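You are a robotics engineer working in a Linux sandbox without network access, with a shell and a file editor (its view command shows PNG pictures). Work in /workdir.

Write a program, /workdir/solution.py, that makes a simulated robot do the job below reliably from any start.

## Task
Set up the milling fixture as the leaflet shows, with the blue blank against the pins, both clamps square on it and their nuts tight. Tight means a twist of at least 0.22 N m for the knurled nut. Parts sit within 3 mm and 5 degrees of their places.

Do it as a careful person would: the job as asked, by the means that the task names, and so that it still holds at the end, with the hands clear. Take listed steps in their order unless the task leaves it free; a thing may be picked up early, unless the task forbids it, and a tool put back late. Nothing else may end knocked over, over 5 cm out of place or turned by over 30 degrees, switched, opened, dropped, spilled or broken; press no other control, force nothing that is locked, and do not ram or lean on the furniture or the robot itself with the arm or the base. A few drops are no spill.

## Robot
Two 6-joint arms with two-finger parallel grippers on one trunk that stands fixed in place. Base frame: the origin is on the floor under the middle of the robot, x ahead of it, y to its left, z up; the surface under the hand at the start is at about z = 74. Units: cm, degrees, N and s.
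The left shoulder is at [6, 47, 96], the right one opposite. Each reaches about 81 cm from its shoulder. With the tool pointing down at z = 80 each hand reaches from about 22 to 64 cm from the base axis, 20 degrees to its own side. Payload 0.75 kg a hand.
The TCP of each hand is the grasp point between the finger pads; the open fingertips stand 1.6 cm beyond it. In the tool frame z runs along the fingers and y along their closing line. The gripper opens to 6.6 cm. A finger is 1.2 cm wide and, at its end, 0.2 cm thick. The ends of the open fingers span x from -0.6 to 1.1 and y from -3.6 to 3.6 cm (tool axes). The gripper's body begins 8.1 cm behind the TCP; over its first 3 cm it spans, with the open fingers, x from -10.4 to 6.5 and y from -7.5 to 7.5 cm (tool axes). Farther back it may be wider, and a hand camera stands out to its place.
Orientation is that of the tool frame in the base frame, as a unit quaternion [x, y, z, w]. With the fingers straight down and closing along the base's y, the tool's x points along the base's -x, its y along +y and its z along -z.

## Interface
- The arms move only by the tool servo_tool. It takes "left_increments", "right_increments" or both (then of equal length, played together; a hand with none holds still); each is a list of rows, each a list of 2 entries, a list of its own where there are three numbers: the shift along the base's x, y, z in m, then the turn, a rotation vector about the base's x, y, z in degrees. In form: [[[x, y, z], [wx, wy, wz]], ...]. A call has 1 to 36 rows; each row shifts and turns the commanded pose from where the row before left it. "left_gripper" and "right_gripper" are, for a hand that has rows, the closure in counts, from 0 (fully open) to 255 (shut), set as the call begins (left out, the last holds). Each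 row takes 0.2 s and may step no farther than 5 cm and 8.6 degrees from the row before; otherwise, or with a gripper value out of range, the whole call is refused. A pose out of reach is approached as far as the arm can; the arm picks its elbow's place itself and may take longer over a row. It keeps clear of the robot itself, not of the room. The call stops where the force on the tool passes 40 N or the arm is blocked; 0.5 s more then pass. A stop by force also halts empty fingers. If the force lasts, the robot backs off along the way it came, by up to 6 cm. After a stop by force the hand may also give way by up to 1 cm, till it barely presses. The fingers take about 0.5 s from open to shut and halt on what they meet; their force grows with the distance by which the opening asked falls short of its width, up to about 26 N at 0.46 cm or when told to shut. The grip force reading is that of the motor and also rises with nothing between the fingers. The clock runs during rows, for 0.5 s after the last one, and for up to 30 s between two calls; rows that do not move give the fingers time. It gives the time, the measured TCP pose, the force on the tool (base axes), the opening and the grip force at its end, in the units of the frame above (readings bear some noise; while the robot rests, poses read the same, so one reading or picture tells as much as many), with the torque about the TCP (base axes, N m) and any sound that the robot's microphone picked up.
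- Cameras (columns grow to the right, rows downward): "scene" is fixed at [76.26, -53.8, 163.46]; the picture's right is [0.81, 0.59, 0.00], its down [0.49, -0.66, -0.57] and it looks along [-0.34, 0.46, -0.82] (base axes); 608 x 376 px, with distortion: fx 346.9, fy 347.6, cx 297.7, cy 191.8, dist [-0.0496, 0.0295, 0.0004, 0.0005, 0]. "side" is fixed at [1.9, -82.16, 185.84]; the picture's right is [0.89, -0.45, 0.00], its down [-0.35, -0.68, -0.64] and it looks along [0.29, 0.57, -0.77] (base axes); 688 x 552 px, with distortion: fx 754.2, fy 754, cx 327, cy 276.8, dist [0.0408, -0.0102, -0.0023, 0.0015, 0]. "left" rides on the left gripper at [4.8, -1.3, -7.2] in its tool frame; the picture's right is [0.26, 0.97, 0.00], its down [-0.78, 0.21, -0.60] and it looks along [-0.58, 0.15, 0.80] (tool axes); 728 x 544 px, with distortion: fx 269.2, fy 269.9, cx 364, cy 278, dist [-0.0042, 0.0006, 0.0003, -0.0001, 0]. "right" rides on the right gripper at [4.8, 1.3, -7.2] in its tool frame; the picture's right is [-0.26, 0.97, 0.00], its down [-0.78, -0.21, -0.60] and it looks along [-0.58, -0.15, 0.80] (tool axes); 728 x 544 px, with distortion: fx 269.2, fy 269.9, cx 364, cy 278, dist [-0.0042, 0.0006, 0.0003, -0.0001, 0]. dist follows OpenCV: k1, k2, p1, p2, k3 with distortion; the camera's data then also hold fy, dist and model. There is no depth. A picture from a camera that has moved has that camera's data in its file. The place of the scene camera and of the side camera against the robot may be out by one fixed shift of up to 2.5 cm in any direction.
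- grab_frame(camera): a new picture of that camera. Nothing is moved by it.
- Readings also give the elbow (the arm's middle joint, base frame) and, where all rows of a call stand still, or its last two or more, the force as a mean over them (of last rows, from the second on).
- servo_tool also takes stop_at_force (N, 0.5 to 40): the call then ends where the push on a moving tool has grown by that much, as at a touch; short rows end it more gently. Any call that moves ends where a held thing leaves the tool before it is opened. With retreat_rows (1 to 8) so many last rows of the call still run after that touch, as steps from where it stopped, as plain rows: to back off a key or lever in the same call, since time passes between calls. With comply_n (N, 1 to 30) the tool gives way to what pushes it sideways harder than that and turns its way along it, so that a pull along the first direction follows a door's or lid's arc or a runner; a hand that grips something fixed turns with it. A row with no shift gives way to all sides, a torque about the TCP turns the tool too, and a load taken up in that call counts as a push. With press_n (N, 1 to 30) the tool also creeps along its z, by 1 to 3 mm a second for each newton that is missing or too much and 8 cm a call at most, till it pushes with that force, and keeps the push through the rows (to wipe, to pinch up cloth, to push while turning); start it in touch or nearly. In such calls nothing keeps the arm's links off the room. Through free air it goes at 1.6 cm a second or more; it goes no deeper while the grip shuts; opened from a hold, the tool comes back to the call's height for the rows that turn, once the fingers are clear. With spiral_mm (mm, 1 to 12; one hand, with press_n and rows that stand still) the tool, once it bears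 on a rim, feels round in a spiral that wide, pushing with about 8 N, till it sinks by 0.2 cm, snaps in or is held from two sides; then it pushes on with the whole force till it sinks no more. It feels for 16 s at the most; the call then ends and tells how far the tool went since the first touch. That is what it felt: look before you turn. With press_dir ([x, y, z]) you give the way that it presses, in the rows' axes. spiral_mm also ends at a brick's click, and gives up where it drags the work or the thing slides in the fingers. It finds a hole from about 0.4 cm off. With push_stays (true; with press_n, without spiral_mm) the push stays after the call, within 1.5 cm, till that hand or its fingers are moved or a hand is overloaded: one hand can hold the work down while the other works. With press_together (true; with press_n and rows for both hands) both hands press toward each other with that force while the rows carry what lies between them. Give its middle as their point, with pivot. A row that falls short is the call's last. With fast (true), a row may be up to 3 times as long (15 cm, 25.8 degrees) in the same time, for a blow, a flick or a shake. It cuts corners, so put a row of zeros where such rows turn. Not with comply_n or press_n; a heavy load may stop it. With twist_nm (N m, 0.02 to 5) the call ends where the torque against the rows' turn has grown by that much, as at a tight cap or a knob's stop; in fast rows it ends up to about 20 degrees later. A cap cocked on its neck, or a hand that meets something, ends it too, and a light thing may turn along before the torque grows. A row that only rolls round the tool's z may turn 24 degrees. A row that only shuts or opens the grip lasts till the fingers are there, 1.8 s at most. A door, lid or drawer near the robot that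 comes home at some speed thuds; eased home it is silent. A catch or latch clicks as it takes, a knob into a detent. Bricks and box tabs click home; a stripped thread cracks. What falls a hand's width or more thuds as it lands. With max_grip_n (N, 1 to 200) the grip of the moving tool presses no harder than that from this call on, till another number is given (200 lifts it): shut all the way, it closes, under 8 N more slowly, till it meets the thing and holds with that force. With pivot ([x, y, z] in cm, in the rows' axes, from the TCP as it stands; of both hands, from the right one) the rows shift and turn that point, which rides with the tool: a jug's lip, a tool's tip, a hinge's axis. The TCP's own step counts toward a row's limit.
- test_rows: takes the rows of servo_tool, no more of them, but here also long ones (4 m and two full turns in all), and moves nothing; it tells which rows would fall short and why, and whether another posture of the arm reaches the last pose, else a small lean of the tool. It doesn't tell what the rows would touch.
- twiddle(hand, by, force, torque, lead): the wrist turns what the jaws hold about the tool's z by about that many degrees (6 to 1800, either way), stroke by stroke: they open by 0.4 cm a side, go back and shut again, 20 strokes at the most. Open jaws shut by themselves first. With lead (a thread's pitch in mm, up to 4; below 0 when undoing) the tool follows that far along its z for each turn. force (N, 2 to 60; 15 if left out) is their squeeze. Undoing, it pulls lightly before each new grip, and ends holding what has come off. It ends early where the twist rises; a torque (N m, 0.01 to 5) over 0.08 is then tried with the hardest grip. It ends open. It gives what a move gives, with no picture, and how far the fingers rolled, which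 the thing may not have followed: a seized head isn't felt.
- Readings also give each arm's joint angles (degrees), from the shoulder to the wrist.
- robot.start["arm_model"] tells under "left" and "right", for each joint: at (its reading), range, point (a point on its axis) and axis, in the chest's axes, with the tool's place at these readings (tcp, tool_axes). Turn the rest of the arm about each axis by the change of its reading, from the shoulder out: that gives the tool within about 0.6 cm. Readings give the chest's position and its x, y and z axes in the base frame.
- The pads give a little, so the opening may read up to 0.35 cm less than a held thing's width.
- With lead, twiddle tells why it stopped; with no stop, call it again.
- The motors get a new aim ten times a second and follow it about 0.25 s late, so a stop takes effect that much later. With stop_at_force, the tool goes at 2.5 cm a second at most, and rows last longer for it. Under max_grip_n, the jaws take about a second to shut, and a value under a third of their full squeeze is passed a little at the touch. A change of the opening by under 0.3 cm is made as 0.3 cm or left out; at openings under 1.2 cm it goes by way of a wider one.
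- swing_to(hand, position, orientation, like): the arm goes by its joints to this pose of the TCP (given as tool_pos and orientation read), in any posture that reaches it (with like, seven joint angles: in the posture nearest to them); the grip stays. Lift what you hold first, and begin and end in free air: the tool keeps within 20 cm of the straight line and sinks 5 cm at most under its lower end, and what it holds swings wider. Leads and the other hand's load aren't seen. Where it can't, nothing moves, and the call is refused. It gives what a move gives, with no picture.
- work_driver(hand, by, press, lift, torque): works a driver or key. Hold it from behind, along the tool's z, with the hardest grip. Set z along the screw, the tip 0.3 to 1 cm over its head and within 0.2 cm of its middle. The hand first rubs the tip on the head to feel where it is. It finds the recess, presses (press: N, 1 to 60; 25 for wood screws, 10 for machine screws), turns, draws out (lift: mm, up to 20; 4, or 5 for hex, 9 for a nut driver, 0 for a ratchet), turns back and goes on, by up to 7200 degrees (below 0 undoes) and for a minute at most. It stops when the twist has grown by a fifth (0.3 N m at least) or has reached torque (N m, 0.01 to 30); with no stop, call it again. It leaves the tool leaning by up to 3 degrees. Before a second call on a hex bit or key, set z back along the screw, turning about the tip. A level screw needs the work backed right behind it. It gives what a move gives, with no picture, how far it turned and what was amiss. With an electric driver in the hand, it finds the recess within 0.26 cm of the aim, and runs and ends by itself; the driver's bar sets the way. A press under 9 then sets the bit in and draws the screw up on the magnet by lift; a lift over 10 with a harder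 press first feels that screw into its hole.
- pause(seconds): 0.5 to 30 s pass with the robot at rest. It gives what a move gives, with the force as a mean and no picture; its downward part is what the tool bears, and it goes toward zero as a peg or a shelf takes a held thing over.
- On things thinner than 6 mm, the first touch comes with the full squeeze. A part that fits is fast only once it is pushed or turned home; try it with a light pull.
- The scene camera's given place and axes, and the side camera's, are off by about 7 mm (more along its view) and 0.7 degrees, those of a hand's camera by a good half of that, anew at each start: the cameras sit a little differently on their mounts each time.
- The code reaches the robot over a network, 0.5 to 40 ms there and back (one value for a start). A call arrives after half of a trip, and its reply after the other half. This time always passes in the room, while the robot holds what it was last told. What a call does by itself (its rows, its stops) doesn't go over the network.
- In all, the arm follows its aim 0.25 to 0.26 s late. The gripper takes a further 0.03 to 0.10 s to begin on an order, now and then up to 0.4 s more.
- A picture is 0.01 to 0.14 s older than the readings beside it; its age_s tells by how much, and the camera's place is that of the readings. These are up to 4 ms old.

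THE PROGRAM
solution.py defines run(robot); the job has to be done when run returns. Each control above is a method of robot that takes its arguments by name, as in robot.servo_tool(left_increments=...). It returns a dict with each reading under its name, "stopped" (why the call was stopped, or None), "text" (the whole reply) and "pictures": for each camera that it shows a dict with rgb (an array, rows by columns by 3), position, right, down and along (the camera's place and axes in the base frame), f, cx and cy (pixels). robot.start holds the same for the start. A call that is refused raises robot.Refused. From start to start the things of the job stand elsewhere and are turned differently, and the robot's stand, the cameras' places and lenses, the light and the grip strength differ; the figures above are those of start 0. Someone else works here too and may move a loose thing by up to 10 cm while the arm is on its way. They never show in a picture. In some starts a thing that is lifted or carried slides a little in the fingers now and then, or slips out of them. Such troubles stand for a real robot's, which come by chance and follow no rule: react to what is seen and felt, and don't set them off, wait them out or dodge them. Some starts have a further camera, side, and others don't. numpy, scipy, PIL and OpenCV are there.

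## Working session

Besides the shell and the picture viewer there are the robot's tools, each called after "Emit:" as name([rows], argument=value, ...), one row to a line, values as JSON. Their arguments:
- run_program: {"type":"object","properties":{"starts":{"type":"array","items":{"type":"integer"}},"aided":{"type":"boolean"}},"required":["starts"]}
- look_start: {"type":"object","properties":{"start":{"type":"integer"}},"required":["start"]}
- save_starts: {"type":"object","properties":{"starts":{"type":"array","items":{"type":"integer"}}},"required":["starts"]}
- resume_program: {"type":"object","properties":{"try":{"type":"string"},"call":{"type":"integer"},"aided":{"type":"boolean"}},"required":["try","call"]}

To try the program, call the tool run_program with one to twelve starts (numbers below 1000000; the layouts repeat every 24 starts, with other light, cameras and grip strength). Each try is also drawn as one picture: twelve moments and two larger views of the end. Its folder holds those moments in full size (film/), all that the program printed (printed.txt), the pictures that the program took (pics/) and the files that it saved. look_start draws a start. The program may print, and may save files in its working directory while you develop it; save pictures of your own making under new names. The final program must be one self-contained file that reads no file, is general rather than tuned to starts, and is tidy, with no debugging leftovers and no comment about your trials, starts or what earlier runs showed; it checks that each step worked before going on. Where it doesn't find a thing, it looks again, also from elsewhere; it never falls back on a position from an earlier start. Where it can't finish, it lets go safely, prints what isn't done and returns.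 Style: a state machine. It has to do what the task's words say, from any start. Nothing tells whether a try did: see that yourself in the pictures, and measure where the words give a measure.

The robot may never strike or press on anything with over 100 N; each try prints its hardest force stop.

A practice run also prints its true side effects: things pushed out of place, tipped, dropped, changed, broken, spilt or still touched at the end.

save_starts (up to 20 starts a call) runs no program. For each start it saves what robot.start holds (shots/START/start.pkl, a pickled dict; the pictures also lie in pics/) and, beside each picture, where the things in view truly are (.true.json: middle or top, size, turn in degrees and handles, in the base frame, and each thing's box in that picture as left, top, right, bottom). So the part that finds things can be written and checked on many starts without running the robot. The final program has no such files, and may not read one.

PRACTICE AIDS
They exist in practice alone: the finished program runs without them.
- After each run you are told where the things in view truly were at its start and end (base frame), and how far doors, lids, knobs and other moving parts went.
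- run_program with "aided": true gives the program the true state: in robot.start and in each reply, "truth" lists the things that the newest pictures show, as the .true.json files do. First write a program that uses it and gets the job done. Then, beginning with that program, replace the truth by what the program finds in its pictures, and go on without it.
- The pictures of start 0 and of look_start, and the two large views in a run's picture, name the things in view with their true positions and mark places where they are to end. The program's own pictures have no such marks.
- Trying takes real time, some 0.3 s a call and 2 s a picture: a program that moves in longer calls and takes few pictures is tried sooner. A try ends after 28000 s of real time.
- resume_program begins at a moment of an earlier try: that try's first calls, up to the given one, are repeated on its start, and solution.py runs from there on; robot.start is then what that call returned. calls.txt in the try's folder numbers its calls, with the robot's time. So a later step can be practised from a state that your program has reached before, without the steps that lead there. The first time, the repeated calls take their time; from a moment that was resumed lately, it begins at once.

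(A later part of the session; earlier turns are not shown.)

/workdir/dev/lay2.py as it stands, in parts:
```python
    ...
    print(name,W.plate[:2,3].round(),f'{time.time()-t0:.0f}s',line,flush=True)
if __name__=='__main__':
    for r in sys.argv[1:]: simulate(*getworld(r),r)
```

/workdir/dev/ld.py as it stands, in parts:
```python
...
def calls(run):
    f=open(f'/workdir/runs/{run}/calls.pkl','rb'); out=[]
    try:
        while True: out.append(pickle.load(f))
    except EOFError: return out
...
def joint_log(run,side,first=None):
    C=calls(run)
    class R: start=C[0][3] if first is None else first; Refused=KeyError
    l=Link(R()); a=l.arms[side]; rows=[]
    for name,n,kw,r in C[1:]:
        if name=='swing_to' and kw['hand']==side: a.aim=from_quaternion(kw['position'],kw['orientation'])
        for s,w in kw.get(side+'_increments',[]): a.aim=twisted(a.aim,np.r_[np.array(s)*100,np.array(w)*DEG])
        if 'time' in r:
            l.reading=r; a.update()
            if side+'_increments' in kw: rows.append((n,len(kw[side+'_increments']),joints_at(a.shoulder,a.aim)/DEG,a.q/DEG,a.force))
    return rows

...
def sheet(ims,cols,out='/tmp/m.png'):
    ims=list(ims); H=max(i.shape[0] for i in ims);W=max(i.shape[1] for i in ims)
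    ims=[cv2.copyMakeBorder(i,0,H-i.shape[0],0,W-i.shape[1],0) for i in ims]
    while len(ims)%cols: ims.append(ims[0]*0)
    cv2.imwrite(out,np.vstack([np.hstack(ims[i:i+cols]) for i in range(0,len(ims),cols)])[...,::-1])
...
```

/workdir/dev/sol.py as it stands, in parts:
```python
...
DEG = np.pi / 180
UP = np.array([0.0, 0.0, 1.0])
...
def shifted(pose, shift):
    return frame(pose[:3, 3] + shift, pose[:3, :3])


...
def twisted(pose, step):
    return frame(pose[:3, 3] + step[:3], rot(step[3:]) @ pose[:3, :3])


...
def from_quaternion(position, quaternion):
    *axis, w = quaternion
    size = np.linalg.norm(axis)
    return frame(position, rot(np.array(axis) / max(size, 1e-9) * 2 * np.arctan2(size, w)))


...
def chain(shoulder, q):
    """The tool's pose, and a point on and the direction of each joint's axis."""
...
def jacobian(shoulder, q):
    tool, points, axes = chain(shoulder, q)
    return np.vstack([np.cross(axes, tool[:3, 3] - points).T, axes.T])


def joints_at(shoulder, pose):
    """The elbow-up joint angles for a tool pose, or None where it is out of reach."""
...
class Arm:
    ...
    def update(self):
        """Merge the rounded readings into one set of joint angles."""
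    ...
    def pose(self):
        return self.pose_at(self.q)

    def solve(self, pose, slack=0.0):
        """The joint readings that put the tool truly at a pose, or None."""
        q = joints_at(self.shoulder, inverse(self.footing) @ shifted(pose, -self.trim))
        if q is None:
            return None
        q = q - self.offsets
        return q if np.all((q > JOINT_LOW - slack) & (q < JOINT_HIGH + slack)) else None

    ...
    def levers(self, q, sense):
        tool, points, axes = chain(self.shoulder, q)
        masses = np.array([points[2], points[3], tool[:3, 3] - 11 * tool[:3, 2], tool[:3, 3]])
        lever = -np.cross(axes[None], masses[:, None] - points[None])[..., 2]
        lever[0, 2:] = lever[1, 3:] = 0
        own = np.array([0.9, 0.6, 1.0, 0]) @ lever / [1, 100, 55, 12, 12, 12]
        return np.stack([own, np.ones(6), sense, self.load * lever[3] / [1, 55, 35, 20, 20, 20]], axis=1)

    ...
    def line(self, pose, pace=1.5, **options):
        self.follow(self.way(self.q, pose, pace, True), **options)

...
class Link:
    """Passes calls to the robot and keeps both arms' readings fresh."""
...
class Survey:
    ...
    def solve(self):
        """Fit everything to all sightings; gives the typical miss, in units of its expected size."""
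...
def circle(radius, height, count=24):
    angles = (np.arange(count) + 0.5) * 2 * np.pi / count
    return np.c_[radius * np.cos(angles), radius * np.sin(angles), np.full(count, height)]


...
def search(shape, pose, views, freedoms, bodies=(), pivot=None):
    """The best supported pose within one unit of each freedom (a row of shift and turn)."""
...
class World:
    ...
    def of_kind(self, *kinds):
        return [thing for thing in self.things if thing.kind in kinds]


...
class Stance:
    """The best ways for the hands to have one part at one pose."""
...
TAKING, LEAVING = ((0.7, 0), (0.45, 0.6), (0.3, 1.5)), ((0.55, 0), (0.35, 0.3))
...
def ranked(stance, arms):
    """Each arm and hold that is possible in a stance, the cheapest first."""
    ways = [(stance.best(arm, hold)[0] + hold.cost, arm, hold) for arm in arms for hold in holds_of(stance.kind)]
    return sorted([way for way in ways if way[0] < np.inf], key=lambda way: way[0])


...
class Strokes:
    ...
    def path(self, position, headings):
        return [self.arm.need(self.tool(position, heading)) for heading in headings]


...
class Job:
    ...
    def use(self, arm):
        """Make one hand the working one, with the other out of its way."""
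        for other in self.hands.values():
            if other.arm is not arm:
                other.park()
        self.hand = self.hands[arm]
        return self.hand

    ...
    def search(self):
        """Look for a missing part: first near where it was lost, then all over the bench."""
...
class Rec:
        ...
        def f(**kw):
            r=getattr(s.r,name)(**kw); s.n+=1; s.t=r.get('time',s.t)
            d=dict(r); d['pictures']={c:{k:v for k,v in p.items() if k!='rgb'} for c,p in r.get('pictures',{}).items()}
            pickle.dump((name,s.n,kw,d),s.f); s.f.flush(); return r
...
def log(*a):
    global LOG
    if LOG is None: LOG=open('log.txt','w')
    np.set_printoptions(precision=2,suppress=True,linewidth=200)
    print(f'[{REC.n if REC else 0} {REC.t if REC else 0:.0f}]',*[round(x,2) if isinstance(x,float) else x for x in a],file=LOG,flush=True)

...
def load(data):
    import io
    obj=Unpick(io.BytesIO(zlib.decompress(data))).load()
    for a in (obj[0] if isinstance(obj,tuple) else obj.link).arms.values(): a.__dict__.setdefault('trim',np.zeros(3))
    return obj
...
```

```bash
cd /workdir && cat > dev/an.py <<'EOF'
# an.py run... : anomalies only
import sys,re
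for run in sys.argv[1:]:
    print('#####',run); head=None; last=None; rep=0
    for l in open(f'/workdir/runs/{run}/log.txt'):
        l=l.rstrip(); show=False
        if '=====' in l: head=l; show='RAKE' in l
        elif '!!!' in l or 'Traceback' in l or 'Error' in l or 'search ->' in l or 'STOP' in l or 'NOTE' in l: show=True
        else:
            m=re.search(r'(held|see \w+ \w+) (-?[\d.]+) \[([^\]]*)\]',l)
            if m:
                v=[abs(float(x)) for x in m.group(3).split()]; show=float(m.group(2))<.4 or max(v)>3.5
        if show:
            if head and head is not l: print(re.sub(r' open \S+| cpu \d+','',head)[:150]); 
            head=None; print('  ',l[:135])
EOF
python3 dev/an.py 015_start7 015_start9 015_start11 | awk '{c[$3$4$5$6$7$8]++} c[$3$4$5$6$7$8]<4 || !/TROUBLE/'
```

```text
##### 015_start7
[87 140] ===== 2 button [37.29 38.04 75.34] left cost 2.5 pick [37.29 38.38 77.2 ] h-90 l35 drop [48.7  -3.72 78.57] h-30 l35 
   [105 172] !!! TROUBLE check the button does not sit in its place
   [107 175] !!! TROUBLE choose no hand can get at the button
   [133 204] search -> CHOOSE [49.96  0.12 76.38] [('button', 49.1, -3.9, 76.3)]
[170 274] ===== 4 pin [33.62 18.94 75.83] left cost 0.1 pick [33.89 18.67 77.44] h-45 l0 drop [44.82  5.71 78.83] h-105 l0 
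   [187 296] !!! TROUBLE choose no hand can get at the pin
   [213 327] search -> CHOOSE [49.96  0.12 76.38] [('pin', 56.7, 31.5, 74.4)]
   [213 327] !!! TROUBLE choose no hand can get at the pin
   [240 368] search -> CHOOSE [49.96  0.12 76.38] [('pin', 37.3, 29.9, 75.9)]
[254 398] ===== 6 post [64.7  15.15 75.93] left cost 0.8 pick [64.37 15.24 77.8 ] h-15 l35 drop [54.6   4.16 79.17] h0 l35 
   [270 426]  see CHECK post 0.80 [ 4.5 -0.1 -2.2] 0.0 trim [-0.2  0.1 -0.2]
   [270 426] !!! TROUBLE check the post does not sit in its place
[272 428] ===== 6 post [55.39  4.15 76.73] left cost 2.3 pick [55.3   4.47 78.6 ] h-75 l35 drop [54.6   4.16 79.17] h0 l35 
   [274 434]  see PICK post 0.78 [-4.2 -1.5  1.4] 0.0 trim [-0.1  0.1 -0.3]
   [288 452] !!! TROUBLE check the post does not sit in its place
[323 501] ===== 7 post [44.93  4.08 76.95] right cost 1.2 pick [44.85  3.75 78.82] h75 l35 drop [54.66 -3.84 79.17] h0 l35 
   [341 534] !!! TROUBLE check the post does not sit in its place
   [413 640] ===== RAKE clamp [ 57.32 -17.8   74.63] right 0.62 [ 57.97 -13.95  76.07] h33 l15 [-2.86 -1.74  0.  ]
   [426 670] search -> CHOOSE [49.96  0.12 76.38] [('clamp', 56.2, -18.8, 74.7)]
[486 761] ===== 13 nut [ 57.41 -26.6   74.85] right cost 0.6 pick [ 57.09 -26.51  76.32] h-15 l35 drop [50.7   3.89 83.17] h45 l35 
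   [499 790] !!! TROUBLE place the nut did not go in
   [509 815] !!! TROUBLE place the nut did not go in
   [519 840] !!! TROUBLE place the nut did not go in
   [551 906] !!! TROUBLE place a pose is out of the right arm's reach
   [558 914] !!! TROUBLE place a pose is out of the right arm's reach
##### 015_start9
[58 81] ===== 0 button [32.62  7.09 75.39] right cost 1.8 pick [32.61  7.13 77.22] h105 l18 drop [44.44 -6.22 78.54] h30 l18 
   [73 122] !!! TROUBLE check the button does not sit in its place
[75 125] ===== 0 button [58.34  6.53 75.38] left cost 2.2 pick [58.18  6.69 77.26] h-45 l30 drop [44.21 -6.12 78.58] h-30 l30 
   [90 165] !!! TROUBLE place the button did not go in
   [100 186] !!! TROUBLE place the button did not go in
   [110 205] !!! TROUBLE place the button did not go in
##### 015_start11
[87 139] ===== 2 button [36.85 43.46 75.35] left cost 2.6 pick [36.68 43.16 77.22] h60 l35 drop [48.7  -3.76 78.59] h-30 l35 
   [103 164] !!! TROUBLE check the button does not sit in its place
   [131 195] search -> CHOOSE [49.98  0.08 76.39] [('button', 49.1, -3.9, 76.4)]
[181 284] ===== 5 pin [74.89 32.41 75.87] left cost 1.7 pick [74.46 32.53 77.7 ] h-15 l40 drop [44.62 -5.72 79.07] h-30 l40 
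   [192 302]  held 0.39 [-0.3  0.  -0.1] [-0.2 -2.3  0.1] trim [ 0.2  0.1 -0.5] w 1.25
[196 307] ===== 6 post [37.49 22.81 75.97] left cost 1.0 pick [37.16 22.72 77.84] h15 l35 drop [54.62  4.1  79.19] h0 l35 
[214 331] ===== 6 post [55.26  4.12 76.82] left cost 1.9 pick [55.18  4.45 78.68] h-75 l35 drop [54.62  4.1  79.19] h0 l35 
   [226 367] !!! TROUBLE place the post did not go in
   [228 370] !!! TROUBLE place a pose is out of the left arm's reach
```

```bash
cd /workdir && sed -n '/^\[214 331\] =====/,/^\[228 /p' runs/015_start11/log.txt | cut -c1-150; sed -n '/^\[131 195\]/,/^\[150 /p' runs/015_start11/log.txt | cut -c1-150 | head -3;  sed -n '/^\[168 /,/^\[213 /p' runs/015_start7/log.txt | cut -c1-150 | tail -12; python3 - <<'EOF'
import glob,cv2,numpy as np
fs=[]
for run,a,b in (('015_start11',196,227),('015_start7',268,276),('015_start7',497,500),('015_start5',383,420)):
    fs+=[f for f in sorted(glob.glob(f'/workdir/runs/{run}/dbg_*.jpg')) if a<=int(f.split('dbg_')[1][:4])<=b]
fs=fs[:18]
ims=[cv2.resize(cv2.imread(f),(260,260),interpolation=cv2.INTER_AREA) for f in fs]
while len(ims)%6: ims.append(ims[0]*0)
cv2.imwrite('/tmp/m.png',np.vstack([np.hstack(ims[i:i+6]) for i in range(0,len(ims),6)]))
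EOF
```

```text
[214 331] ===== 6 post [55.26  4.12 76.82] left cost 1.9 open 2.8/2.5 pick [55.18  4.45 78.68] h-75 l35 drop [54.62  4.1  79.19] h0 l35  cpu 0
[216 337]  see PICK post 0.78 [-1.9 -2.8 -0.3] 0.0 trim [-0.1 -0.1 -0.3]
[218 340]  took [-1.1 -0.4  1.6] w 1.26
[221 347]  held 0.67 [ 0.6  0.  -3.1] [ 0.5  2.5 -0.3] trim [-0.  -0.1 -0.1] w 1.26
[223 349]  aligned [ 0.1  0.  -1.4] [-0.2 -0.1 -0. ] F [ 1.3  0.  -2.9]
[224 350]  brought [ 2.2 -0.6  6.1] [-0.3 -0.8 -0. ] F [-5.8  5.3  5.5]
[225 367]  press [ 0.9  0.7 -2. ] None
[226 367]  held 0.70 [-1.8  0.2 -1.8] [ -0.  -22.1   0. ] trim [-0.2 -0.1 -0.1] w 1.26
[226 367] !!! TROUBLE place the post did not go in
[228 370] recover -> PLACE
[131 195] search -> CHOOSE [49.98  0.08 76.39] [('button', 49.1, -3.9, 76.4)]
[131 195] ===== 2 button [49.05 -3.93 76.41] right cost 6.2 open 2.8/2.5 pick [47.82 -3.93 77.83] h180 l-45 drop [47.77 -3.93 78.14] h-180 l-45  cpu 1
[133 213]  see PICK button 0.80 [-0.  -0.  -2.3] 0.0 trim [ 0.1 -0.2  0. ]
```

View /tmp/m.png

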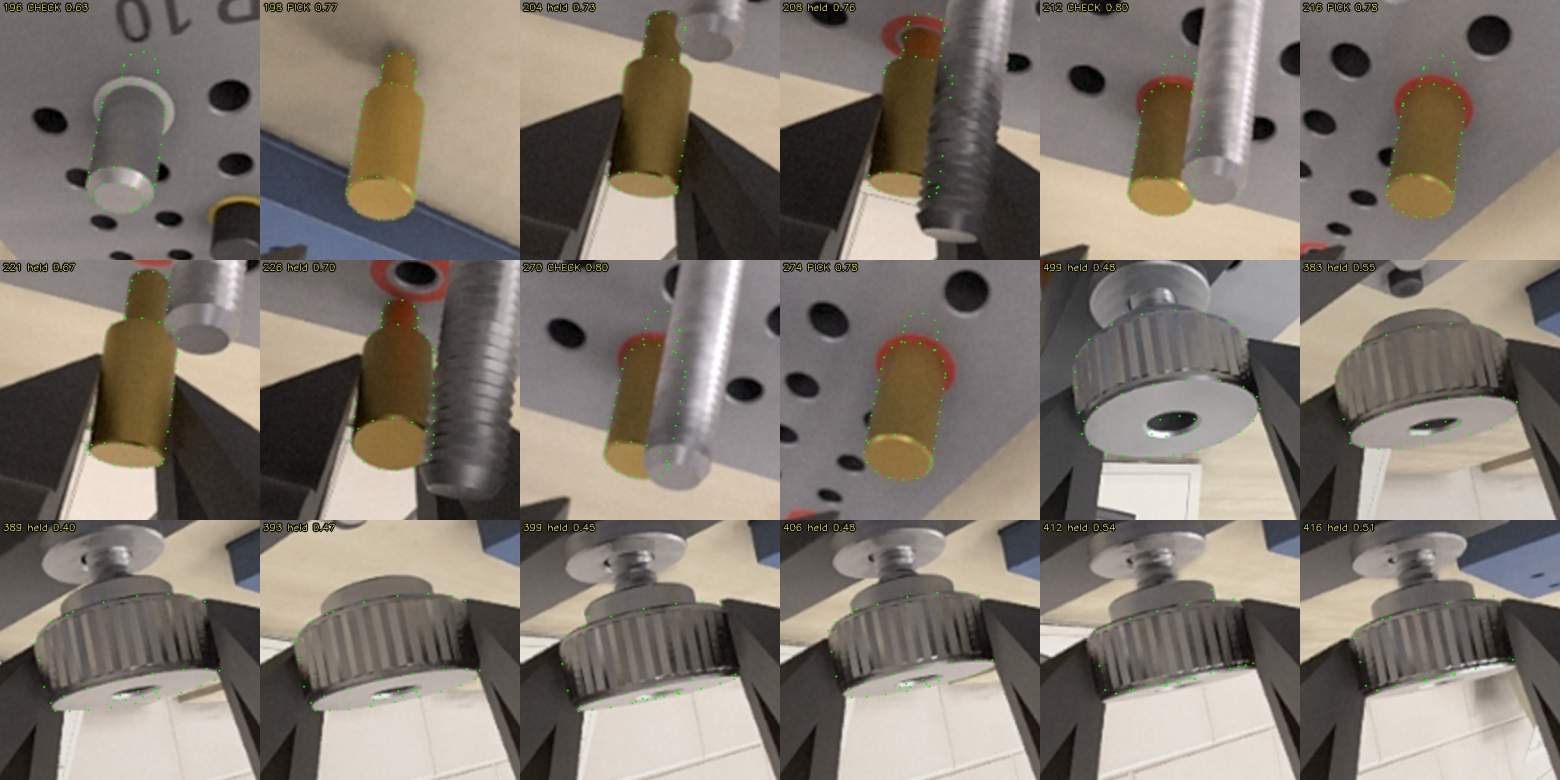

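```bash
cd /workdir && cat > dev/ins.py <<'EOF'
import sys,re,numpy as np
def vec(l,k=0): return np.array([float(x) for x in re.findall(r'\[([^\]]*)\]',l)[k+1].split()])
rows={}
for run in sys.argv[1:]:
    L=open(f'/workdir/runs/{run}/log.txt').read().split('\n')
    for i,l in enumerate(L):
        if '=====' in l and 'RAKE' not in l: kind=l.split()[4]; lean=re.findall(r' l(-?\d+)',l)[-1]
        if ' aligned' in l and ' brought' in L[i+1] and (' press' in L[i+2] or ' held' in L[i+2]):
            a,b=vec(l),vec(L[i+1]); s=f'l{lean} a{np.hypot(*a[:2]):.1f} b{np.hypot(*b[:2]):.1f}/{b[2]:.0f}'
            if ' press' in L[i+2]: s+=f' SP{vec(L[i+2])[2]:.0f} t{vec(L[i+3],1)[1]:.0f}'+(' FAIL' if '!!!' in L[i+4] else '')
            rows.setdefault(kind,[]).append(s)
for k,v in rows.items(): print(k,len(v),'direct',sum('SP' not in s for s in v),'|',' | '.join(v[:26]))
EOF
python3 dev/ins.py 015_start7 015_start5 015_start2 015_start0 015_start11; sed -n '/^\[170 274\]/,/^\[213 /p' runs/015_start7/log.txt | cut -c1-150 | tail -5; grep -h "survey" runs/015_start7/log.txt | cut -c1-900; grep -B3 -A3 "blank does not" runs/015_start2/log.txt | cut -c1-150;  grep -B12 "thread stopped" runs/015_start0/log.txt | cut -c1-150
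```

```text
button 18 direct 13 | l18 a0.3 b1.3/3 | l18 a0.7 b1.4/3 | l35 a0.8 b0.7/5 SP-10 t-1 | l-40 a1.1 b2.4/6 SP-14 t-2 | l18 a0.6 b0.3/-0 | l25 a0.6 b0.5/0 | l0 a0.3 b1.8/-1 | l-45 a0.6 b0.9/0 | l0 a0.6 b0.5/2 | l0 a0.6 b0.7/1 | l0 a0.7 b1.2/2 | l25 a1.4 b0.1/1 | l0 a0.6 b0.1/3 SP-12 t-1 | l-45 a2.5 b1.1/4 SP-11 t0 | l18 a0.6 b0.3/1 | l18 a0.3 b0.3/2 | l35 a0.6 b0.4/2 | l-45 a0.7 b1.9/4 SP-14 t-7
pin 15 direct 11 | l0 a0.1 b1.4/4 SP-13 t0 | l0 a0.8 b0.6/1 | l30 a0.5 b0.9/2 | l0 a0.2 b0.6/-1 | l0 a0.6 b0.1/-0 | l0 a0.6 b0.9/6 SP-13 t-1 | l0 a0.5 b0.4/-1 | l0 a0.5 b0.2/-1 | l0 a0.9 b0.2/1 | l18 a0.4 b0.7/-1 | l18 a0.8 b2.3/5 SP-14 t-1 | l45 a0.4 b1.4/5 SP-14 t9 | l0 a0.8 b0.6/2 | l25 a0.7 b0.9/1 | l40 a0.5 b0.5/2
post 14 direct 10 | l35 a0.5 b3.3/6 SP-10 t-1 | l35 a0.9 b0.7/2 | l35 a0.4 b0.1/-0 | l10 a0.6 b1.1/2 | l35 a1.1 b0.9/5 SP-13 t4 | l35 a0.9 b0.8/-0 | l0 a2.3 b0.7/0 | l10 a0.5 b1.0/4 SP-12 t0 | l10 a0.6 b0.4/1 | l10 a0.2 b0.4/1 | l18 a0.2 b0.6/-1 | l0 a0.6 b0.5/-1 | l35 a0.6 b0.2/0 | l35 a0.1 b2.3/6 SP-2 t-22 FAIL
clamp 8 direct 8 | l45 a2.8 b0.3/0 | l25 a0.6 b0.4/-0 | l0 a0.1 b0.3/-0 | l10 a1.7 b0.9/-3 | l0 a0.5 b0.7/-1 | l10 a2.3 b1.2/-2 | l10 a0.2 b1.8/1 | l0 a0.0 b0.3/1
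washer 8 direct 3 | l40 a0.1 b0.0/1 | l18 a0.5 b0.4/-2 | l35 a1.1 b3.3/5 SP-8 t1 | l30 a2.7 b4.3/6 SP-9 t3 | l35 a1.7 b2.5/4 SP-9 t-0 | l40 a1.0 b1.1/4 SP-9 t0 | l0 a0.6 b1.2/3 SP-10 t-2 | l0 a0.9 b0.4/1
nut 29 direct 0 | l35 a3.5 b4.2/6 SP-2 t2 FAIL | l35 a2.0 b4.9/6 SP-0 t1 FAIL | l35 a1.5 b0.2/4 SP-1 t5 FAIL | l35 a0.3 b1.2/5 SP-1 t4 FAIL | l35 a0.4 b0.2/4 SP-2 t6 FAIL | l35 a1.6 b1.1/4 SP-2 t4 FAIL | l45 a0.8 b0.2/4 SP-1 t4 FAIL | l45 a0.4 b0.2/5 SP-0 t4 FAIL | l45 a1.9 b0.8/5 SP-2 t7 | l45 a1.3 b4.8/14 SP0 t0 FAIL | l45 a0.8 b4.3/14 SP-0 t0 FAIL | l45 a0.8 b4.0/14 SP0 t0 FAIL | l45 a0.6 b4.5/14 SP-0 t2 FAIL | l45 a0.4 b1.2/5 SP-1 t4 FAIL | l45 a0.2 b0.4/5 SP-1 t3 FAIL | l45 a0.8 b0.3/5 SP-2 t4 FAIL | l45 a0.8 b1.6/5 SP-4 t-3 FAIL | l45 a0.8 b0.8/6 SP-3 t-2 FAIL | l45 a0.9 b1.0/5 SP-2 t-2 FAIL | l45 a0.5 b1.2/6 SP0 t-0 FAIL | l45 a0.6 b3.2/6 SP-0 t0 FAIL | l0 a0.7 b0.8/4 SP-2 t-1 | l10 a3.3 b6.0/17 SP0 t-2 FAIL | l10 a2.2 b6.6/19 SP0 t-3 FAIL | l10 a1.6 b6.2/20 SP-0 t-2 FAIL | l10 a3.0 b5.0/20 SP0 t-3 FAIL
[187 296]  see CHECK pin 0.59 [-0.1 -0.9 -0.2] 0.0 trim [ 0.1 -0.7 -0.1]
[187 296] !!! TROUBLE choose no hand can get at the pin
[189 299] recover -> CHOOSE
[189 299] choose -> SEARCH
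[213 327] search -> CHOOSE [49.96  0.12 76.38] [('pin', 56.7, 31.5, 74.4)]
[56 79] survey -> CHOOSE [49.96  0.12 76.38] [('leaflet', 84.1, -0.2, 87.3), ('stand', 48.8, 27.2, 75.0), ('board', 39.7, -26.1, 74.7), ('blank', 70.6, -31.1, 74.6), ('clamp', 57.4, -17.8, 74.6), ('clamp', 39.2, -13.6, 74.6), ('nut', 57.4, -26.6, 74.8), ('nut', 50.2, -42.0, 74.7), ('washer', 40.0, -23.1, 75.9), ('washer', 39.3, -29.1, 75.9), ('post', 64.6, 15.2, 76.0), ('post', 35.2, 33.3, 75.9), ('button', 34.2, 1.2, 75.3), ('button', 34.9, 26.0, 75.3), ('button', 37.3, 38.0, 75.3), ('pin', 33.1, 7.3, 75.9), ('pin', 37.2, 29.9, 75.9), ('pin', 33.6, 18.9, 75.9)]
[233 359]  brought [0.1 0.3 1.1] [-0.   0.   0.1] F [-2.7  1.8  1.5]
[234 361]  brought [ 2.  -3.   1.3] [-0.3 -0.6 -0.1] F [ 6.6 -7.7 -3.8]
[238 364]  see CHECK blank 0.87 [-0.1 -3.2 -0.3] -0.2 trim [-0.1 -0.  -0.2]
[238 364] !!! TROUBLE check the blank does not sit in its place
[240 366] recover -> CHOOSE
[240 366] ===== 8 blank [43.18  9.58 78.18] left cost 0.1 open 5.2/4.9 pick [43.18  9.2  79.38] h-90 l0 drop [43.2   9.52 79.4 ] h-90 l0  cpu 0
[242 369]  see PICK blank 0.94 [0.  3.1 0.1] 0.0 trim [-0.2 -0.4 -0.4]
[279 476]  entered [ 0.3 -0.7  8.5] [0.2 0.1 0. ] F [-0.1  0.5  1.8]
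[282 479]  see CHECK washer 0.86 [-0.4 -0.1  0.7] 0.0 trim [ 0.  -0.  -0.7]
[282 479] ===== 13 nut [ 36.78 -31.94  74.83] right cost 0.1 open 4.4/4.1 pick [ 37.15 -31.84  76.06] h15 l0 drop [46.08 -6.02 82.92] h-0 l0  cpu 0
[284 483]  see PICK nut 0.62 [ 0.4 -0.2  0.3] 0.0 trim [0. 0. 0.]
[288 488]  took [-0.9  0.4 -1.2] w 2.88
[291 493]  held 0.54 [-0.6  0.3  0.5] [ 0. -4.  0.] trim [ 0.2 -0.2 -0.1] w 2.88
[294 497]  aligned [ 0.5 -0.5 -2.5] [0.  0.2 0. ] F [ 9.1  9.6 -2.4]
[295 499]  brought [0.8 0.1 3.8] [-0.1  0.2  0. ] F [1.8 1.6 8.1]
[296 515]  press [-0.8 -0.4 -2.4] None
[297 515]  held 0.48 [ 0.2  0.2 -2.6] [-0.  -1.1  0. ] trim [ 0.2 -0.1 -0.2] w 2.84
[297 515]  entered [1.  0.7 7.2] [ 2.4 -3.2 -0. ] F [12.8 15.9  3.4]
[297 515]  first arc 300.0 26 0.72 [12.8 15.9  3.4]
[299 522] !!! TROUBLE thread stopped in row 22 (right hand): the held thing left the tool; the commanded pose is now the measured one
```

```bash
cd /workdir && cat > dev/cl.py <<'EOF'
import sys; sys.path.insert(0,'/workdir/dev')
from ld import *
run,a,b,side=sys.argv[1],int(sys.argv[2]),int(sys.argv[3]),sys.argv[4]
for name,n,kw,r in calls(run)[1:]:
    if a<=n<=b and 'time' in r:
        k={x:(len(v) if 'incr' in x else v) for x,v in kw.items() if x not in('position','orientation','like','hand')}
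        print(n,name[:5],list(k.values()),r['time'],r[side+'_tool_pos'],np.array(r[side+'_joint angles'])[[0,1,3,4,5,6]],r[side+'_force'],r[side+'_ft_torque'],r[side+'_width'],r[side+'_gripper_force'],(r['stopped'] or '')[:60],[l for l in r['text'].split('\n') if 'sound' in l or 'heard' in l])
EOF
python3 dev/cl.py 015_start0 294 301 right; python3 dev/cl.py 015_start5 465 477 left; python3 - <<'EOF'
import sys; sys.path.insert(0,'/workdir/dev')
from ld import *
job=S.load(open('/workdir/runs/015_start7/state_0187.pkz','rb').read()); W=job.world
kind,goal=job.step; part=[p for p in W.of_kind(kind) if p not in job.seated][0]; print(part.pose)
print(len(ranked(Stance(W,part,part.pose,TAKING),job.arms)),len(ranked(Stance(W,part,shifted(goal.pose,.35*UP),LEAVING),job.arms)))
for t in W.things: print(t.kind,t.pose[:3,3],t.pose[2,2].round(2),end='; ')
EOF
```

```text
294 servo [1] 497.3 [46.43, -5.8, 83.98] [44.6 58.2 37.2  2.6 86.8 39.4] [9.1, 9.6, -2.4] [-0.03, 0.01, -0.03] 2.88 25.8  []
295 servo [4] 498.7 [46.46, -5.73, 83.26] [44.7 58.9 37.3  2.5 86.2 39.4] [1.8, 1.6, 8.1] [-0.14, 0.16, 0.01] 2.84 26.0  []
296 servo [2, 5, [0, 0, -1], 4] 515.4 [46.39, -5.76, 83.03] [44.7 54.4 46.5  2.7 78.1 38.2] [12.8, 15.9, 3.4] [-0.3, 0.08, -0.14] 2.84 26.0  []
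298 swing [] 516.7 [46.39, -5.75, 83.03] [44.7 54.3 46.5  2.7 78.  38.2] [-4.6, -3.6, -4.4] [-0.16, -0.09, -0.05] 2.84 26.5  []
299 servo [27] 521.8 [43.89, -4.02, 82.98] [  49.1   56.2   43.1   -1.6   82.4 -107.5] [-3.1, -3.9, -0.6] [0.01, -0.07, 0.06] 0.0 20.3 stopped in row 22 (right hand): the held thing left the tool []
300 swing [] 522.6 [43.88, -4.03, 82.99] [  49.1   56.2   43.    -1.6   82.5 -107.5] [2.1, 1.4, -0.1] [-0.04, 0.04, -0.02] 0.0 20.4  []
301 servo [1, 216] 523.5 [43.91, -4.02, 83.17] [  49.1   56.2   42.7   -1.6   82.7 -107.5] [-4.5, -5.0, -1.4] [0.08, -0.03, 0.0] 1.01 0.0  []
466 servo [1, 255] 819.1 [45.73, 14.1, 82.61] [ 38.1  40.2  74.5   4.3  64.3 149.9] [5.4, -4.3, 0.2] [0.06, 0.17, -0.04] 2.88 33.6  []
467 servo [36, 0.4] 826.8 [45.55, 13.7, 82.51] [  38.6   40.5   74.2    4.2   64.2 -111.8] [6.0, -4.3, 0.3] [0.26, 0.23, 0.08] 2.88 33.0  []
468 servo [5, 0.4] 828.3 [45.53, 13.89, 82.49] [  38.5   40.2   74.8    4.2   63.7 -149.8] [5.9, -5.4, 0.5] [0.28, 0.01, 0.07] 2.88 33.2  []
469 servo [1, 93] 829.3 [45.5, 13.92, 82.5] [  38.5   40.1   74.9    4.2   63.7 -149.8] [4.3, -2.6, -1.7] [-0.06, -0.03, 0.07] 4.2 0.1  []
470 servo [36] 837.0 [46.06, 14.12, 82.49] [ 37.9  40.8  73.6   4.1  64.6 111.9] [6.3, -4.3, -2.0] [0.02, 0.06, -0.04] 4.2 0.1  []
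471 servo [5] 838.5 [45.8, 14.17, 82.52] [ 38.   40.4  74.4   4.4  64.2 149.3] [5.2, -4.4, -0.6] [-0.01, 0.04, -0.07] 4.2 0.0  []
473 servo [1, 255] 840.4 [45.77, 14.1, 82.53] [ 38.1  40.3  74.4   4.4  64.2 149.7] [5.4, -3.7, -0.4] [0.02, 0.13, -0.01] 2.88 33.0  []
474 servo [36, 0.4] 848.2 [43.89, 12.05, 82.43] [  40.7   40.4   74.6    5.6   64.1 -102.2] [0.4, -1.5, -0.1] [0.05, 0.05, -0.06] 0.0 25.8 stopped in row 35 (left hand): the held thing left the tool; []
475 swing [] 849.0 [43.89, 12.04, 82.43] [  40.7   40.4   74.6    5.6   64.1 -102.2] [1.4, -0.5, -0.3] [0.03, 0.02, -0.03] 0.0 25.7  []
476 servo [1, 93] 849.9 [43.88, 12.02, 82.43] [  40.8   40.4   74.6    5.6   64.  -102.2] [0.9, -1.7, -0.1] [0.03, 0.01, 0.02] 4.2 0.1  []
477 servo [4] 851.2 [43.81, 12.09, 85.48] [  40.7   37.8   73.     5.4   68.4 -101.7] [-0.2, -0.2, -2.3] [-0.02, -0.07, -0.06] 4.2 0.0  []
[[-0.   -1.   -0.1  56.84]
 [ 0.   -0.1   1.   27.01]
 [-1.    0.    0.   74.52]
 [ 0.    0.    0.    1.  ]]
0 42
plate [49.96  0.12 76.38] 1.0; stud [50.93  4.13 76.38] 1.0; stud [51.   -3.87 76.38] 1.0; button [48.93  4.11 74.98] 1.0; button [46.97  0.09 74.98] 1.0; leaflet [74.15 -1.17 73.88] 1.0; stand [48.83 27.16 73.9 ] 1.0; board [ 39.59 -26.09  73.95] 1.0; blank [ 70.63 -31.11  74.03] 1.0; clamp [ 38.18 -13.01  73.97] 1.0; clamp [ 57.93 -18.82  74.05] 1.0; nut [ 50.14 -41.99  74.  ] 1.0; nut [ 57.4  -26.59  74.04] 1.0; washer [ 39.95 -23.08  75.78] 1.0; washer [ 39.24 -29.06  75.72] 1.0; post [35.24 33.33 73.9 ] 1.0; post [64.69 15.17 73.96] 1.0; button [49.   -3.89 74.98] 1.0; pin [46.9   8.09 74.98] 1.0; pin [56.84 27.01 74.52] 0.0; pin [44.92  6.08 74.98] 1.0; 
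```

```bash
cd /workdir && cat > dev/lag.py <<'EOF'
import sys; sys.path.insert(0,'/workdir/dev')
from ld import *
def data(run,side):
    C=calls(run)
    class R: start=C[0][3]; Refused=KeyError
    l=Link(R()); a=l.arms[side]; rows=[]; ok=False; cmd=None
    for name,n,kw,r in C[1:]:
        if 'time' not in r: continue
        q0=a.q; prev=a.aim
        if name=='swing_to' and kw['hand']==side: a.aim=from_quaternion(kw['position'],kw['orientation']); ok=True
        inc=kw.get(side+'_increments',[]); seq=[joints_at(a.shoulder,a.aim)]
        for s,w in inc: a.aim=twisted(a.aim,np.r_[np.array(s)*100,np.array(w)*DEG]); seq.append(joints_at(a.shoulder,a.aim))
        l.reading=r; a.update()
        if r['stopped'] or 'press_n' in kw: ok=False
        if inc and ok and all(s is not None for s in seq): rows.append(dict(n=n,seq=np.array(seq)/DEG,q=a.q/DEG,q0=q0/DEG,lev=a.levers(a.q,np.zeros(6))[:,0],w=a.width,g=r[side+'_gripper_force'],z=r[side+'_tool_pos'][2]))
    return rows
if __name__=='__main__':
    import matplotlib; matplotlib.use('Agg'); import matplotlib.pyplot as P
    f,ax=P.subplots(3,5,figsize=(16,9))
    for i,(run,side) in enumerate((('015_start7','left'),('015_start7','right'),('015_start5','right'))):
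        D=[d for d in data(run,side) if not(d['g']>10 and 3.5<d['w']<3.9)]
        for j in range(5):
            for d in D:
                dq=d['q'][j]-d['q0'][j]; dc=d['seq'][-1,j]-d['seq'][-2,j]
                if abs(dq)>.1 and d['g']<10 or len(d['seq'])==2 and abs(dq)>.1:
                    x=d['lev'][j] if j else d['q'][2]
                    ax[i,j].plot(x,d['seq'][-1,j]-d['q'][j],'x' if len(d['seq'])==2 else '.',c='r' if dc>0 else 'b',ms=5)
            ax[i,j].grid()
    P.tight_layout(); P.savefig('/tmp/m.png',dpi=90)
EOF
python3 dev/lag.py 2>&1 | tail -3
```

```text
    import matplotlib; matplotlib.use('Agg'); import matplotlib.pyplot as P
    ^^^^^^^^^^^^^^^^^
ModuleNotFoundError: No module named 'matplotlib'
```

```bash
cd /workdir && python3 - <<'EOF'
s=open('dev/lag.py').read()
s=s[:s.index("if __name__")]+'''def plot(pts,w=320,h=290):
    im=np.full((h,w,3),255,np.uint8); p=np.array([q[:2] for q in pts]); lo,hi=np.percentile(p,1,axis=0),np.percentile(p,99,axis=0); m=(hi-lo)*.08; lo-=m; hi+=m
    f=lambda v:(int((v[0]-lo[0])/(hi[0]-lo[0])*w),int(h-(v[1]-lo[1])/(hi[1]-lo[1])*h))
    for y in np.arange(-5,5,.5): cv2.line(im,f((lo[0],y)),f((hi[0],y)),(220,220,220)); cv2.putText(im,f'{y}',f((lo[0],y)),0,.35,(0,0,0))
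    cv2.putText(im,f'{lo[0]:.2f}..{hi[0]:.2f}',(200,h-4),0,.4,(0,0,0))
    for x,y,c,k in pts: cv2.drawMarker(im,f((x,y)),c,cv2.MARKER_TILTED_CROSS,6) if k else cv2.circle(im,f((x,y)),2,c,-1)
    return cv2.copyMakeBorder(im,1,1,1,1,0)
if __name__=='__main__':
    ims=[]
    for i,(run,side) in enumerate((('015_start7','left'),('015_start7','right'),('015_start5','right'))):
        D=[d for d in data(run,side) if not(d['g']>10 and 3.5<d['w']<3.9)]
        for j in range(5):
            pts=[]
            for d in D:
                dq=d['q'][j]-d['q0'][j]; dc=d['seq'][-1,j]-d['seq'][-2,j]
                if abs(dq)>.1 and abs(dc)>.02 and (d['g']<10 or len(d['seq'])==2):
                    pts.append((d['lev'][j] if j else d['q'][2],d['seq'][-1,j]-d['q'][j],(255,0,0) if dc>0 else (0,0,255),len(d['seq'])==2))
            ims.append(plot(pts))
    sheet(ims,5)
'''
open('dev/lag.py','w').write(s)
EOF
python3 dev/lag.py 2>&1 | tail -3
```

```text
(no output)
```

View /tmp/m.png

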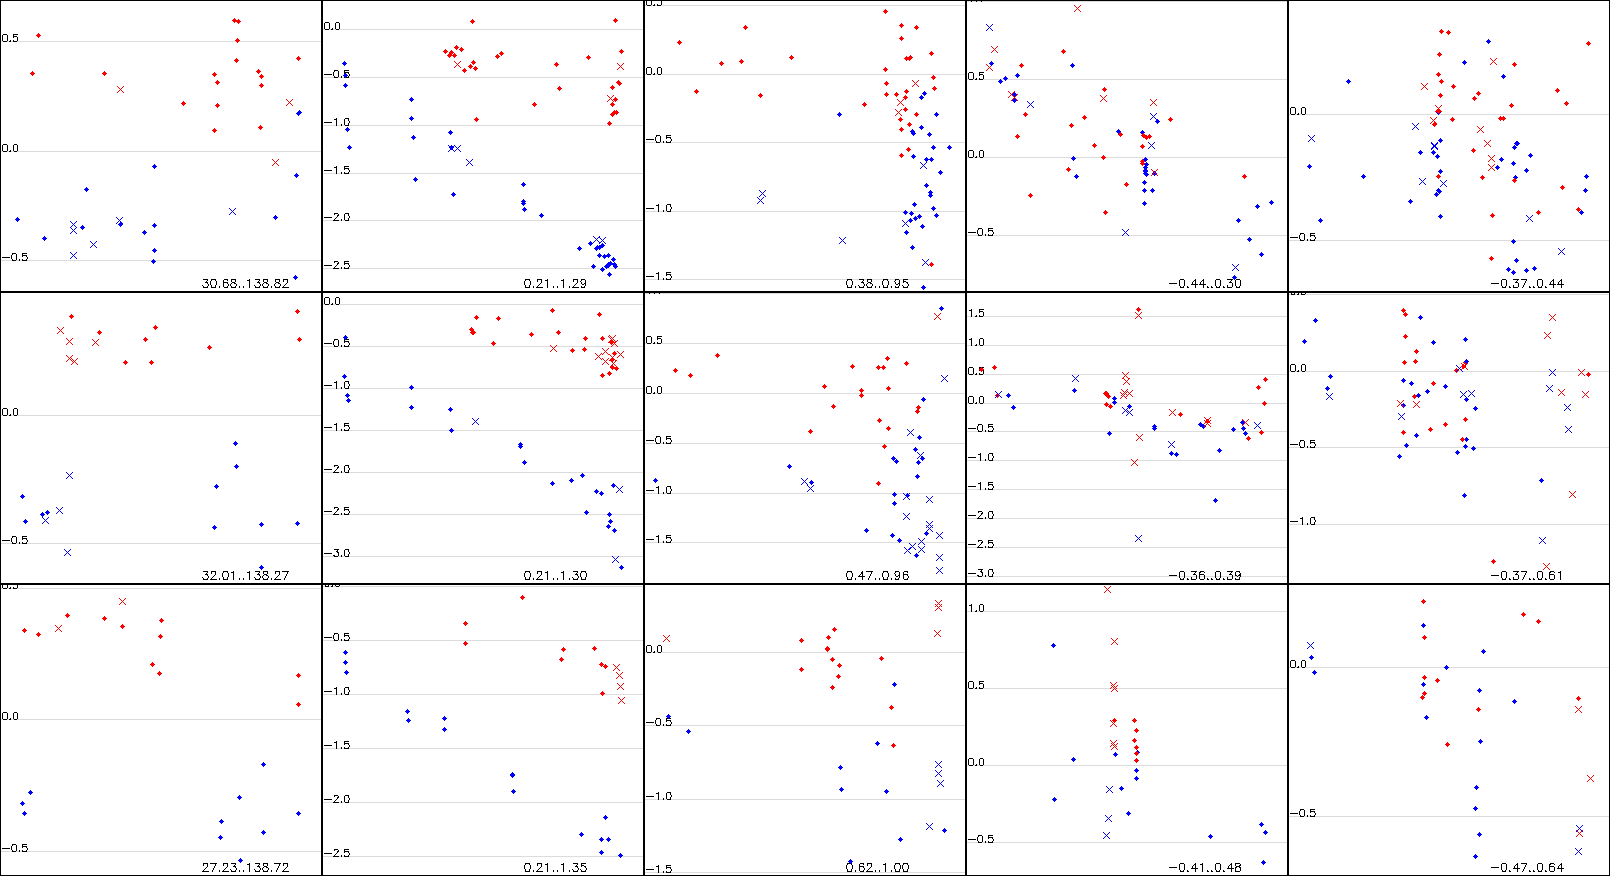

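```bash
cd /workdir && cat > dev/lag2.py <<'EOF'
from lag import *
R=[]
for run in ('015_start7','015_start5','015_start2','015_start0','015_start11'):
  for side in ('left','right'):
    D=[d for d in data(run,side) if d['g']<10 and len(d['seq'])>2]
    if len(D)<25: continue
    res=np.full((len(D),6),np.nan); out=''
    for j in range(6):
        X=[];Y=[];I=[]
        for i,d in enumerate(D):
            c=d['seq'][:,j]; dc=np.diff(c); k=np.flatnonzero(np.abs(dc)>.05)
            if not len(k): continue
            s=np.sign(dc[k[-1]]); run_=0
            for x in dc[::-1]:
                if x*s<-.05: break
                run_+=x*s
            if run_<2.5: continue
            X.append([d['lev'][j],1,s,s*abs(d['lev'][j])]); Y.append(c[-1]-d['q'][j]); I.append(i)
        X=np.array(X);Y=np.array(Y); p=np.linalg.solve(X.T@X+np.diag([.01,.3,.01,.1]),X.T@Y); r=Y-X@p; res[I,j]=r
        out+=f' |{p.round(2)} {r.std():.2f}'
    print(run[-2:],side[0],out); R.append(res)
R=np.vstack(R); M=np.ma.masked_invalid(R); print(np.ma.corrcoef(M.T).round(2))
EOF
cd dev && python3 lag2.py
```

```text
t7 l  |[0.   0.01 0.31 0.  ] 0.19 |[-1.29  0.    0.09  0.69] 0.22 |[-0.57 -0.    0.68 -0.37] 0.35 |[-1.44 -0.13  0.11 -0.53] 0.24 |[-0.4  -0.09  0.15 -0.05] 0.22 |[-0.   -0.05  0.22 -0.  ] 0.34
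t7 r  |[ 0.   -0.09  0.3   0.  ] 0.14 |[-1.25 -0.03  0.12  0.71] 0.21 |[-0.25 -0.23  0.88 -0.56] 0.34 |[-0.97 -0.02  0.4   0.  ] 0.43 |[-1.01 -0.11  0.03  0.26] 0.31 |[-0.   -0.01  0.49  0.  ] 0.46
t5 l  |[0.   0.02 0.31 0.  ] 0.13 |[-1.32  0.07  0.15  0.68] 0.13 |[-0.21 -0.28  0.62 -0.3 ] 0.29 |[-0.75 -0.    0.1   0.17] 0.18 |[-0.21 -0.16  0.08 -0.09] 0.23 |[ 0.   -0.    0.28  0.  ] 0.25
t5 r  |[ 0.   -0.01  0.33  0.  ] 0.09 |[-1.33  0.06  0.25  0.46] 0.12 |[-0.51 -0.04  0.87 -0.58] 0.24 |[-1.34  0.04  0.11 -0.22] 0.26 |[-0.42 -0.05  0.03  0.32] 0.18 |[-0.   -0.01  0.36 -0.  ] 0.26
t2 l  |[0.   0.02 0.21 0.  ] 0.12 |[-1.27  0.06  0.46  0.3 ] 0.18 |[-0.33 -0.29 -0.08  0.73] 0.29 |[-0.65  0.1   0.18  0.48] 0.20 |[-0.2  -0.02  0.14  0.93] 0.20 |[-0.   -0.06  0.21  0.  ] 0.27
t2 r  |[ 0.   -0.03  0.29  0.  ] 0.20 |[-0.99 -0.21  0.15  0.61] 0.17 |[-0.76 -0.08  0.33  0.23] 0.27 |[-0.56  0.07  0.21  0.12] 0.21 |[-0.7   0.21  0.14 -0.4 ] 0.25 |[-0.    0.    0.35  0.  ] 0.32
t0 l  |[0.   0.06 0.25 0.  ] 0.13 |[-1.29  0.06  0.18  0.56] 0.15 |[-0.64 -0.04  0.8  -0.36] 0.34 |[-0.73  0.01  0.13 -0.  ] 0.28 |[-0.78 -0.05  0.2   0.09] 0.21 |[0.   0.02 0.21 0.  ] 0.33
t0 r  |[0.   0.03 0.23 0.  ] 0.11 |[-1.15 -0.11  0.08  0.71] 0.15 |[-0.43 -0.1   0.28  0.17] 0.26 |[-1.95  0.05  0.   -0.24] 0.18 |[-1.1  -0.07  0.08 -0.4 ] 0.22 |[ 0.    0.03  0.23 -0.  ] 0.24
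11 l  |[0.   0.09 0.31 0.  ] 0.15 |[-1.31  0.07  0.3   0.43] 0.14 |[-0.67  0.03 -0.06  0.56] 0.34 |[-0.57 -0.09  0.27  0.04] 0.25 |[-0.41  0.06 -0.    0.63] 0.28 |[0.   0.14 0.42 0.  ] 0.33
[[1.0 -0.05 0.03 -0.13 -0.02 0.5]
 [-0.05 1.0 -0.76 -0.09 0.41 0.06]
 [0.03 -0.76 1.0 0.02 -0.72 -0.1]
 [-0.13 -0.09 0.02 1.0 0.04 -0.85]
 [-0.02 0.41 -0.72 0.04 1.0 -0.02]
 [0.5 0.06 -0.1 -0.85 -0.02 1.0]]
```

```bash
cd /workdir && cat > dev/lag3.py <<'EOF'
from lag import *
import itertools
P=np.array([[0,0,.3,0],[-1.28,0,.18,.58],[-.6,0,.3,.15],[-.9,0,.15,0],[-.6,0,.1,0],[0,0,.3,0]])
out=[]
for run in ('015_start7','015_start5','015_start2','015_start0','015_start11'):
  for side in ('left','right'):
    sh=np.array([6,47 if side=='left' else -47,96.]); prev=None
    for d in data(run,side):
        if d['g']>10 or len(d['seq'])<3: prev=None; continue
        s=np.zeros(6); good=True
        for j in range(6):
            dc=np.diff(d['seq'][:,j]); k=np.flatnonzero(np.abs(dc)>.05)
            if not len(k): good&=j>2; continue
            s[j]=np.sign(dc[k[-1]]); r=0
            for x in dc[::-1]:
                if x*s[j]<-.05: break
                r+=x*s[j]
            if r<(1.8 if j in(1,2) else .6): good&=j>2
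        if not good: prev=None; continue
        res=d['seq'][-1]-d['q']-(P*np.c_[d['lev'],np.ones(6),s,s*np.abs(d['lev'])]).sum(1)
        J=jacobian(sh,d['q']*DEG); T=chain(sh,d['q']*DEG)[0]; e=J@(res*DEG); last=J@((d['seq'][-1]-d['seq'][-2])*DEG)
        out.append((np.r_[e[:3]*10,e[3:]@T[:3,:3]/DEG],np.r_[last[:3]*10,last[3:]@T[:3,:3]/DEG],res,d['seq'][-1]-d['seq'][-2],d['q'],prev if prev is not None else np.full(6,np.nan))); prev=res
E,L,Rr,Lq,Q,Pv=[np.array(x) for x in zip(*out)]
print(len(E),'cart std',E.std(0),'joint std',Rr.std(0))
print('corr with last step',[np.corrcoef(Rr[:,j],Lq[:,j])[0,1].round(2) for j in range(6)])
ok=~np.isnan(Pv[:,0]); print('auto',[np.corrcoef(Rr[ok,j],Pv[ok,j])[0,1].round(2) for j in range(6)])
for a,b in ((28,45),(45,60),(60,90),(90,170)):
    m=(Q[:,2]>a)&(Q[:,2]<=b); print('elbow',a,b,m.sum(),Rr[m].std(0),E[m].std(0))
for a,b in ((10,25),(25,45),(45,70),(70,130)):
    m=(Q[:,4]>a)&(Q[:,4]<=b); print('wrist',a,b,m.sum(),Rr[m].std(0),E[m].std(0))
EOF
cd dev && python3 lag3.py
```

```text
283 cart std [0.95 0.92 0.9  0.13 0.15 0.19] joint std [0.16 0.19 0.29 0.19 0.24 0.28]
corr with last step [np.float64(-0.02), np.float64(0.08), np.float64(0.11), np.float64(0.15), np.float64(0.13), np.float64(0.18)]
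auto [np.float64(0.08), np.float64(0.14), np.float64(0.21), np.float64(0.09), np.float64(0.14), np.float64(0.05)]
elbow 28 45 28 [0.09 0.22 0.47 0.14 0.33 0.21] [0.79 0.79 0.72 0.12 0.19 0.14]
elbow 45 60 17 [0.09 0.17 0.31 0.22 0.27 0.35] [0.72 0.69 0.97 0.14 0.11 0.21]
elbow 60 90 84 [0.13 0.18 0.3  0.18 0.21 0.25] [0.96 0.96 0.91 0.14 0.13 0.18]
elbow 90 170 154 [0.19 0.19 0.22 0.2  0.22 0.31] [0.98 0.93 0.9  0.13 0.15 0.2 ]
wrist 10 25 3 [0.04 0.05 0.19 0.23 0.28 0.33] [0.36 0.62 0.56 0.07 0.11 0.13]
wrist 25 45 35 [0.14 0.16 0.2  0.29 0.19 0.35] [0.96 0.8  0.82 0.12 0.15 0.22]
wrist 45 70 111 [0.14 0.19 0.28 0.19 0.23 0.28] [0.88 0.92 0.92 0.14 0.15 0.21]
wrist 70 130 134 [0.19 0.19 0.31 0.13 0.25 0.25] [1.   0.95 0.9  0.13 0.15 0.16]
```

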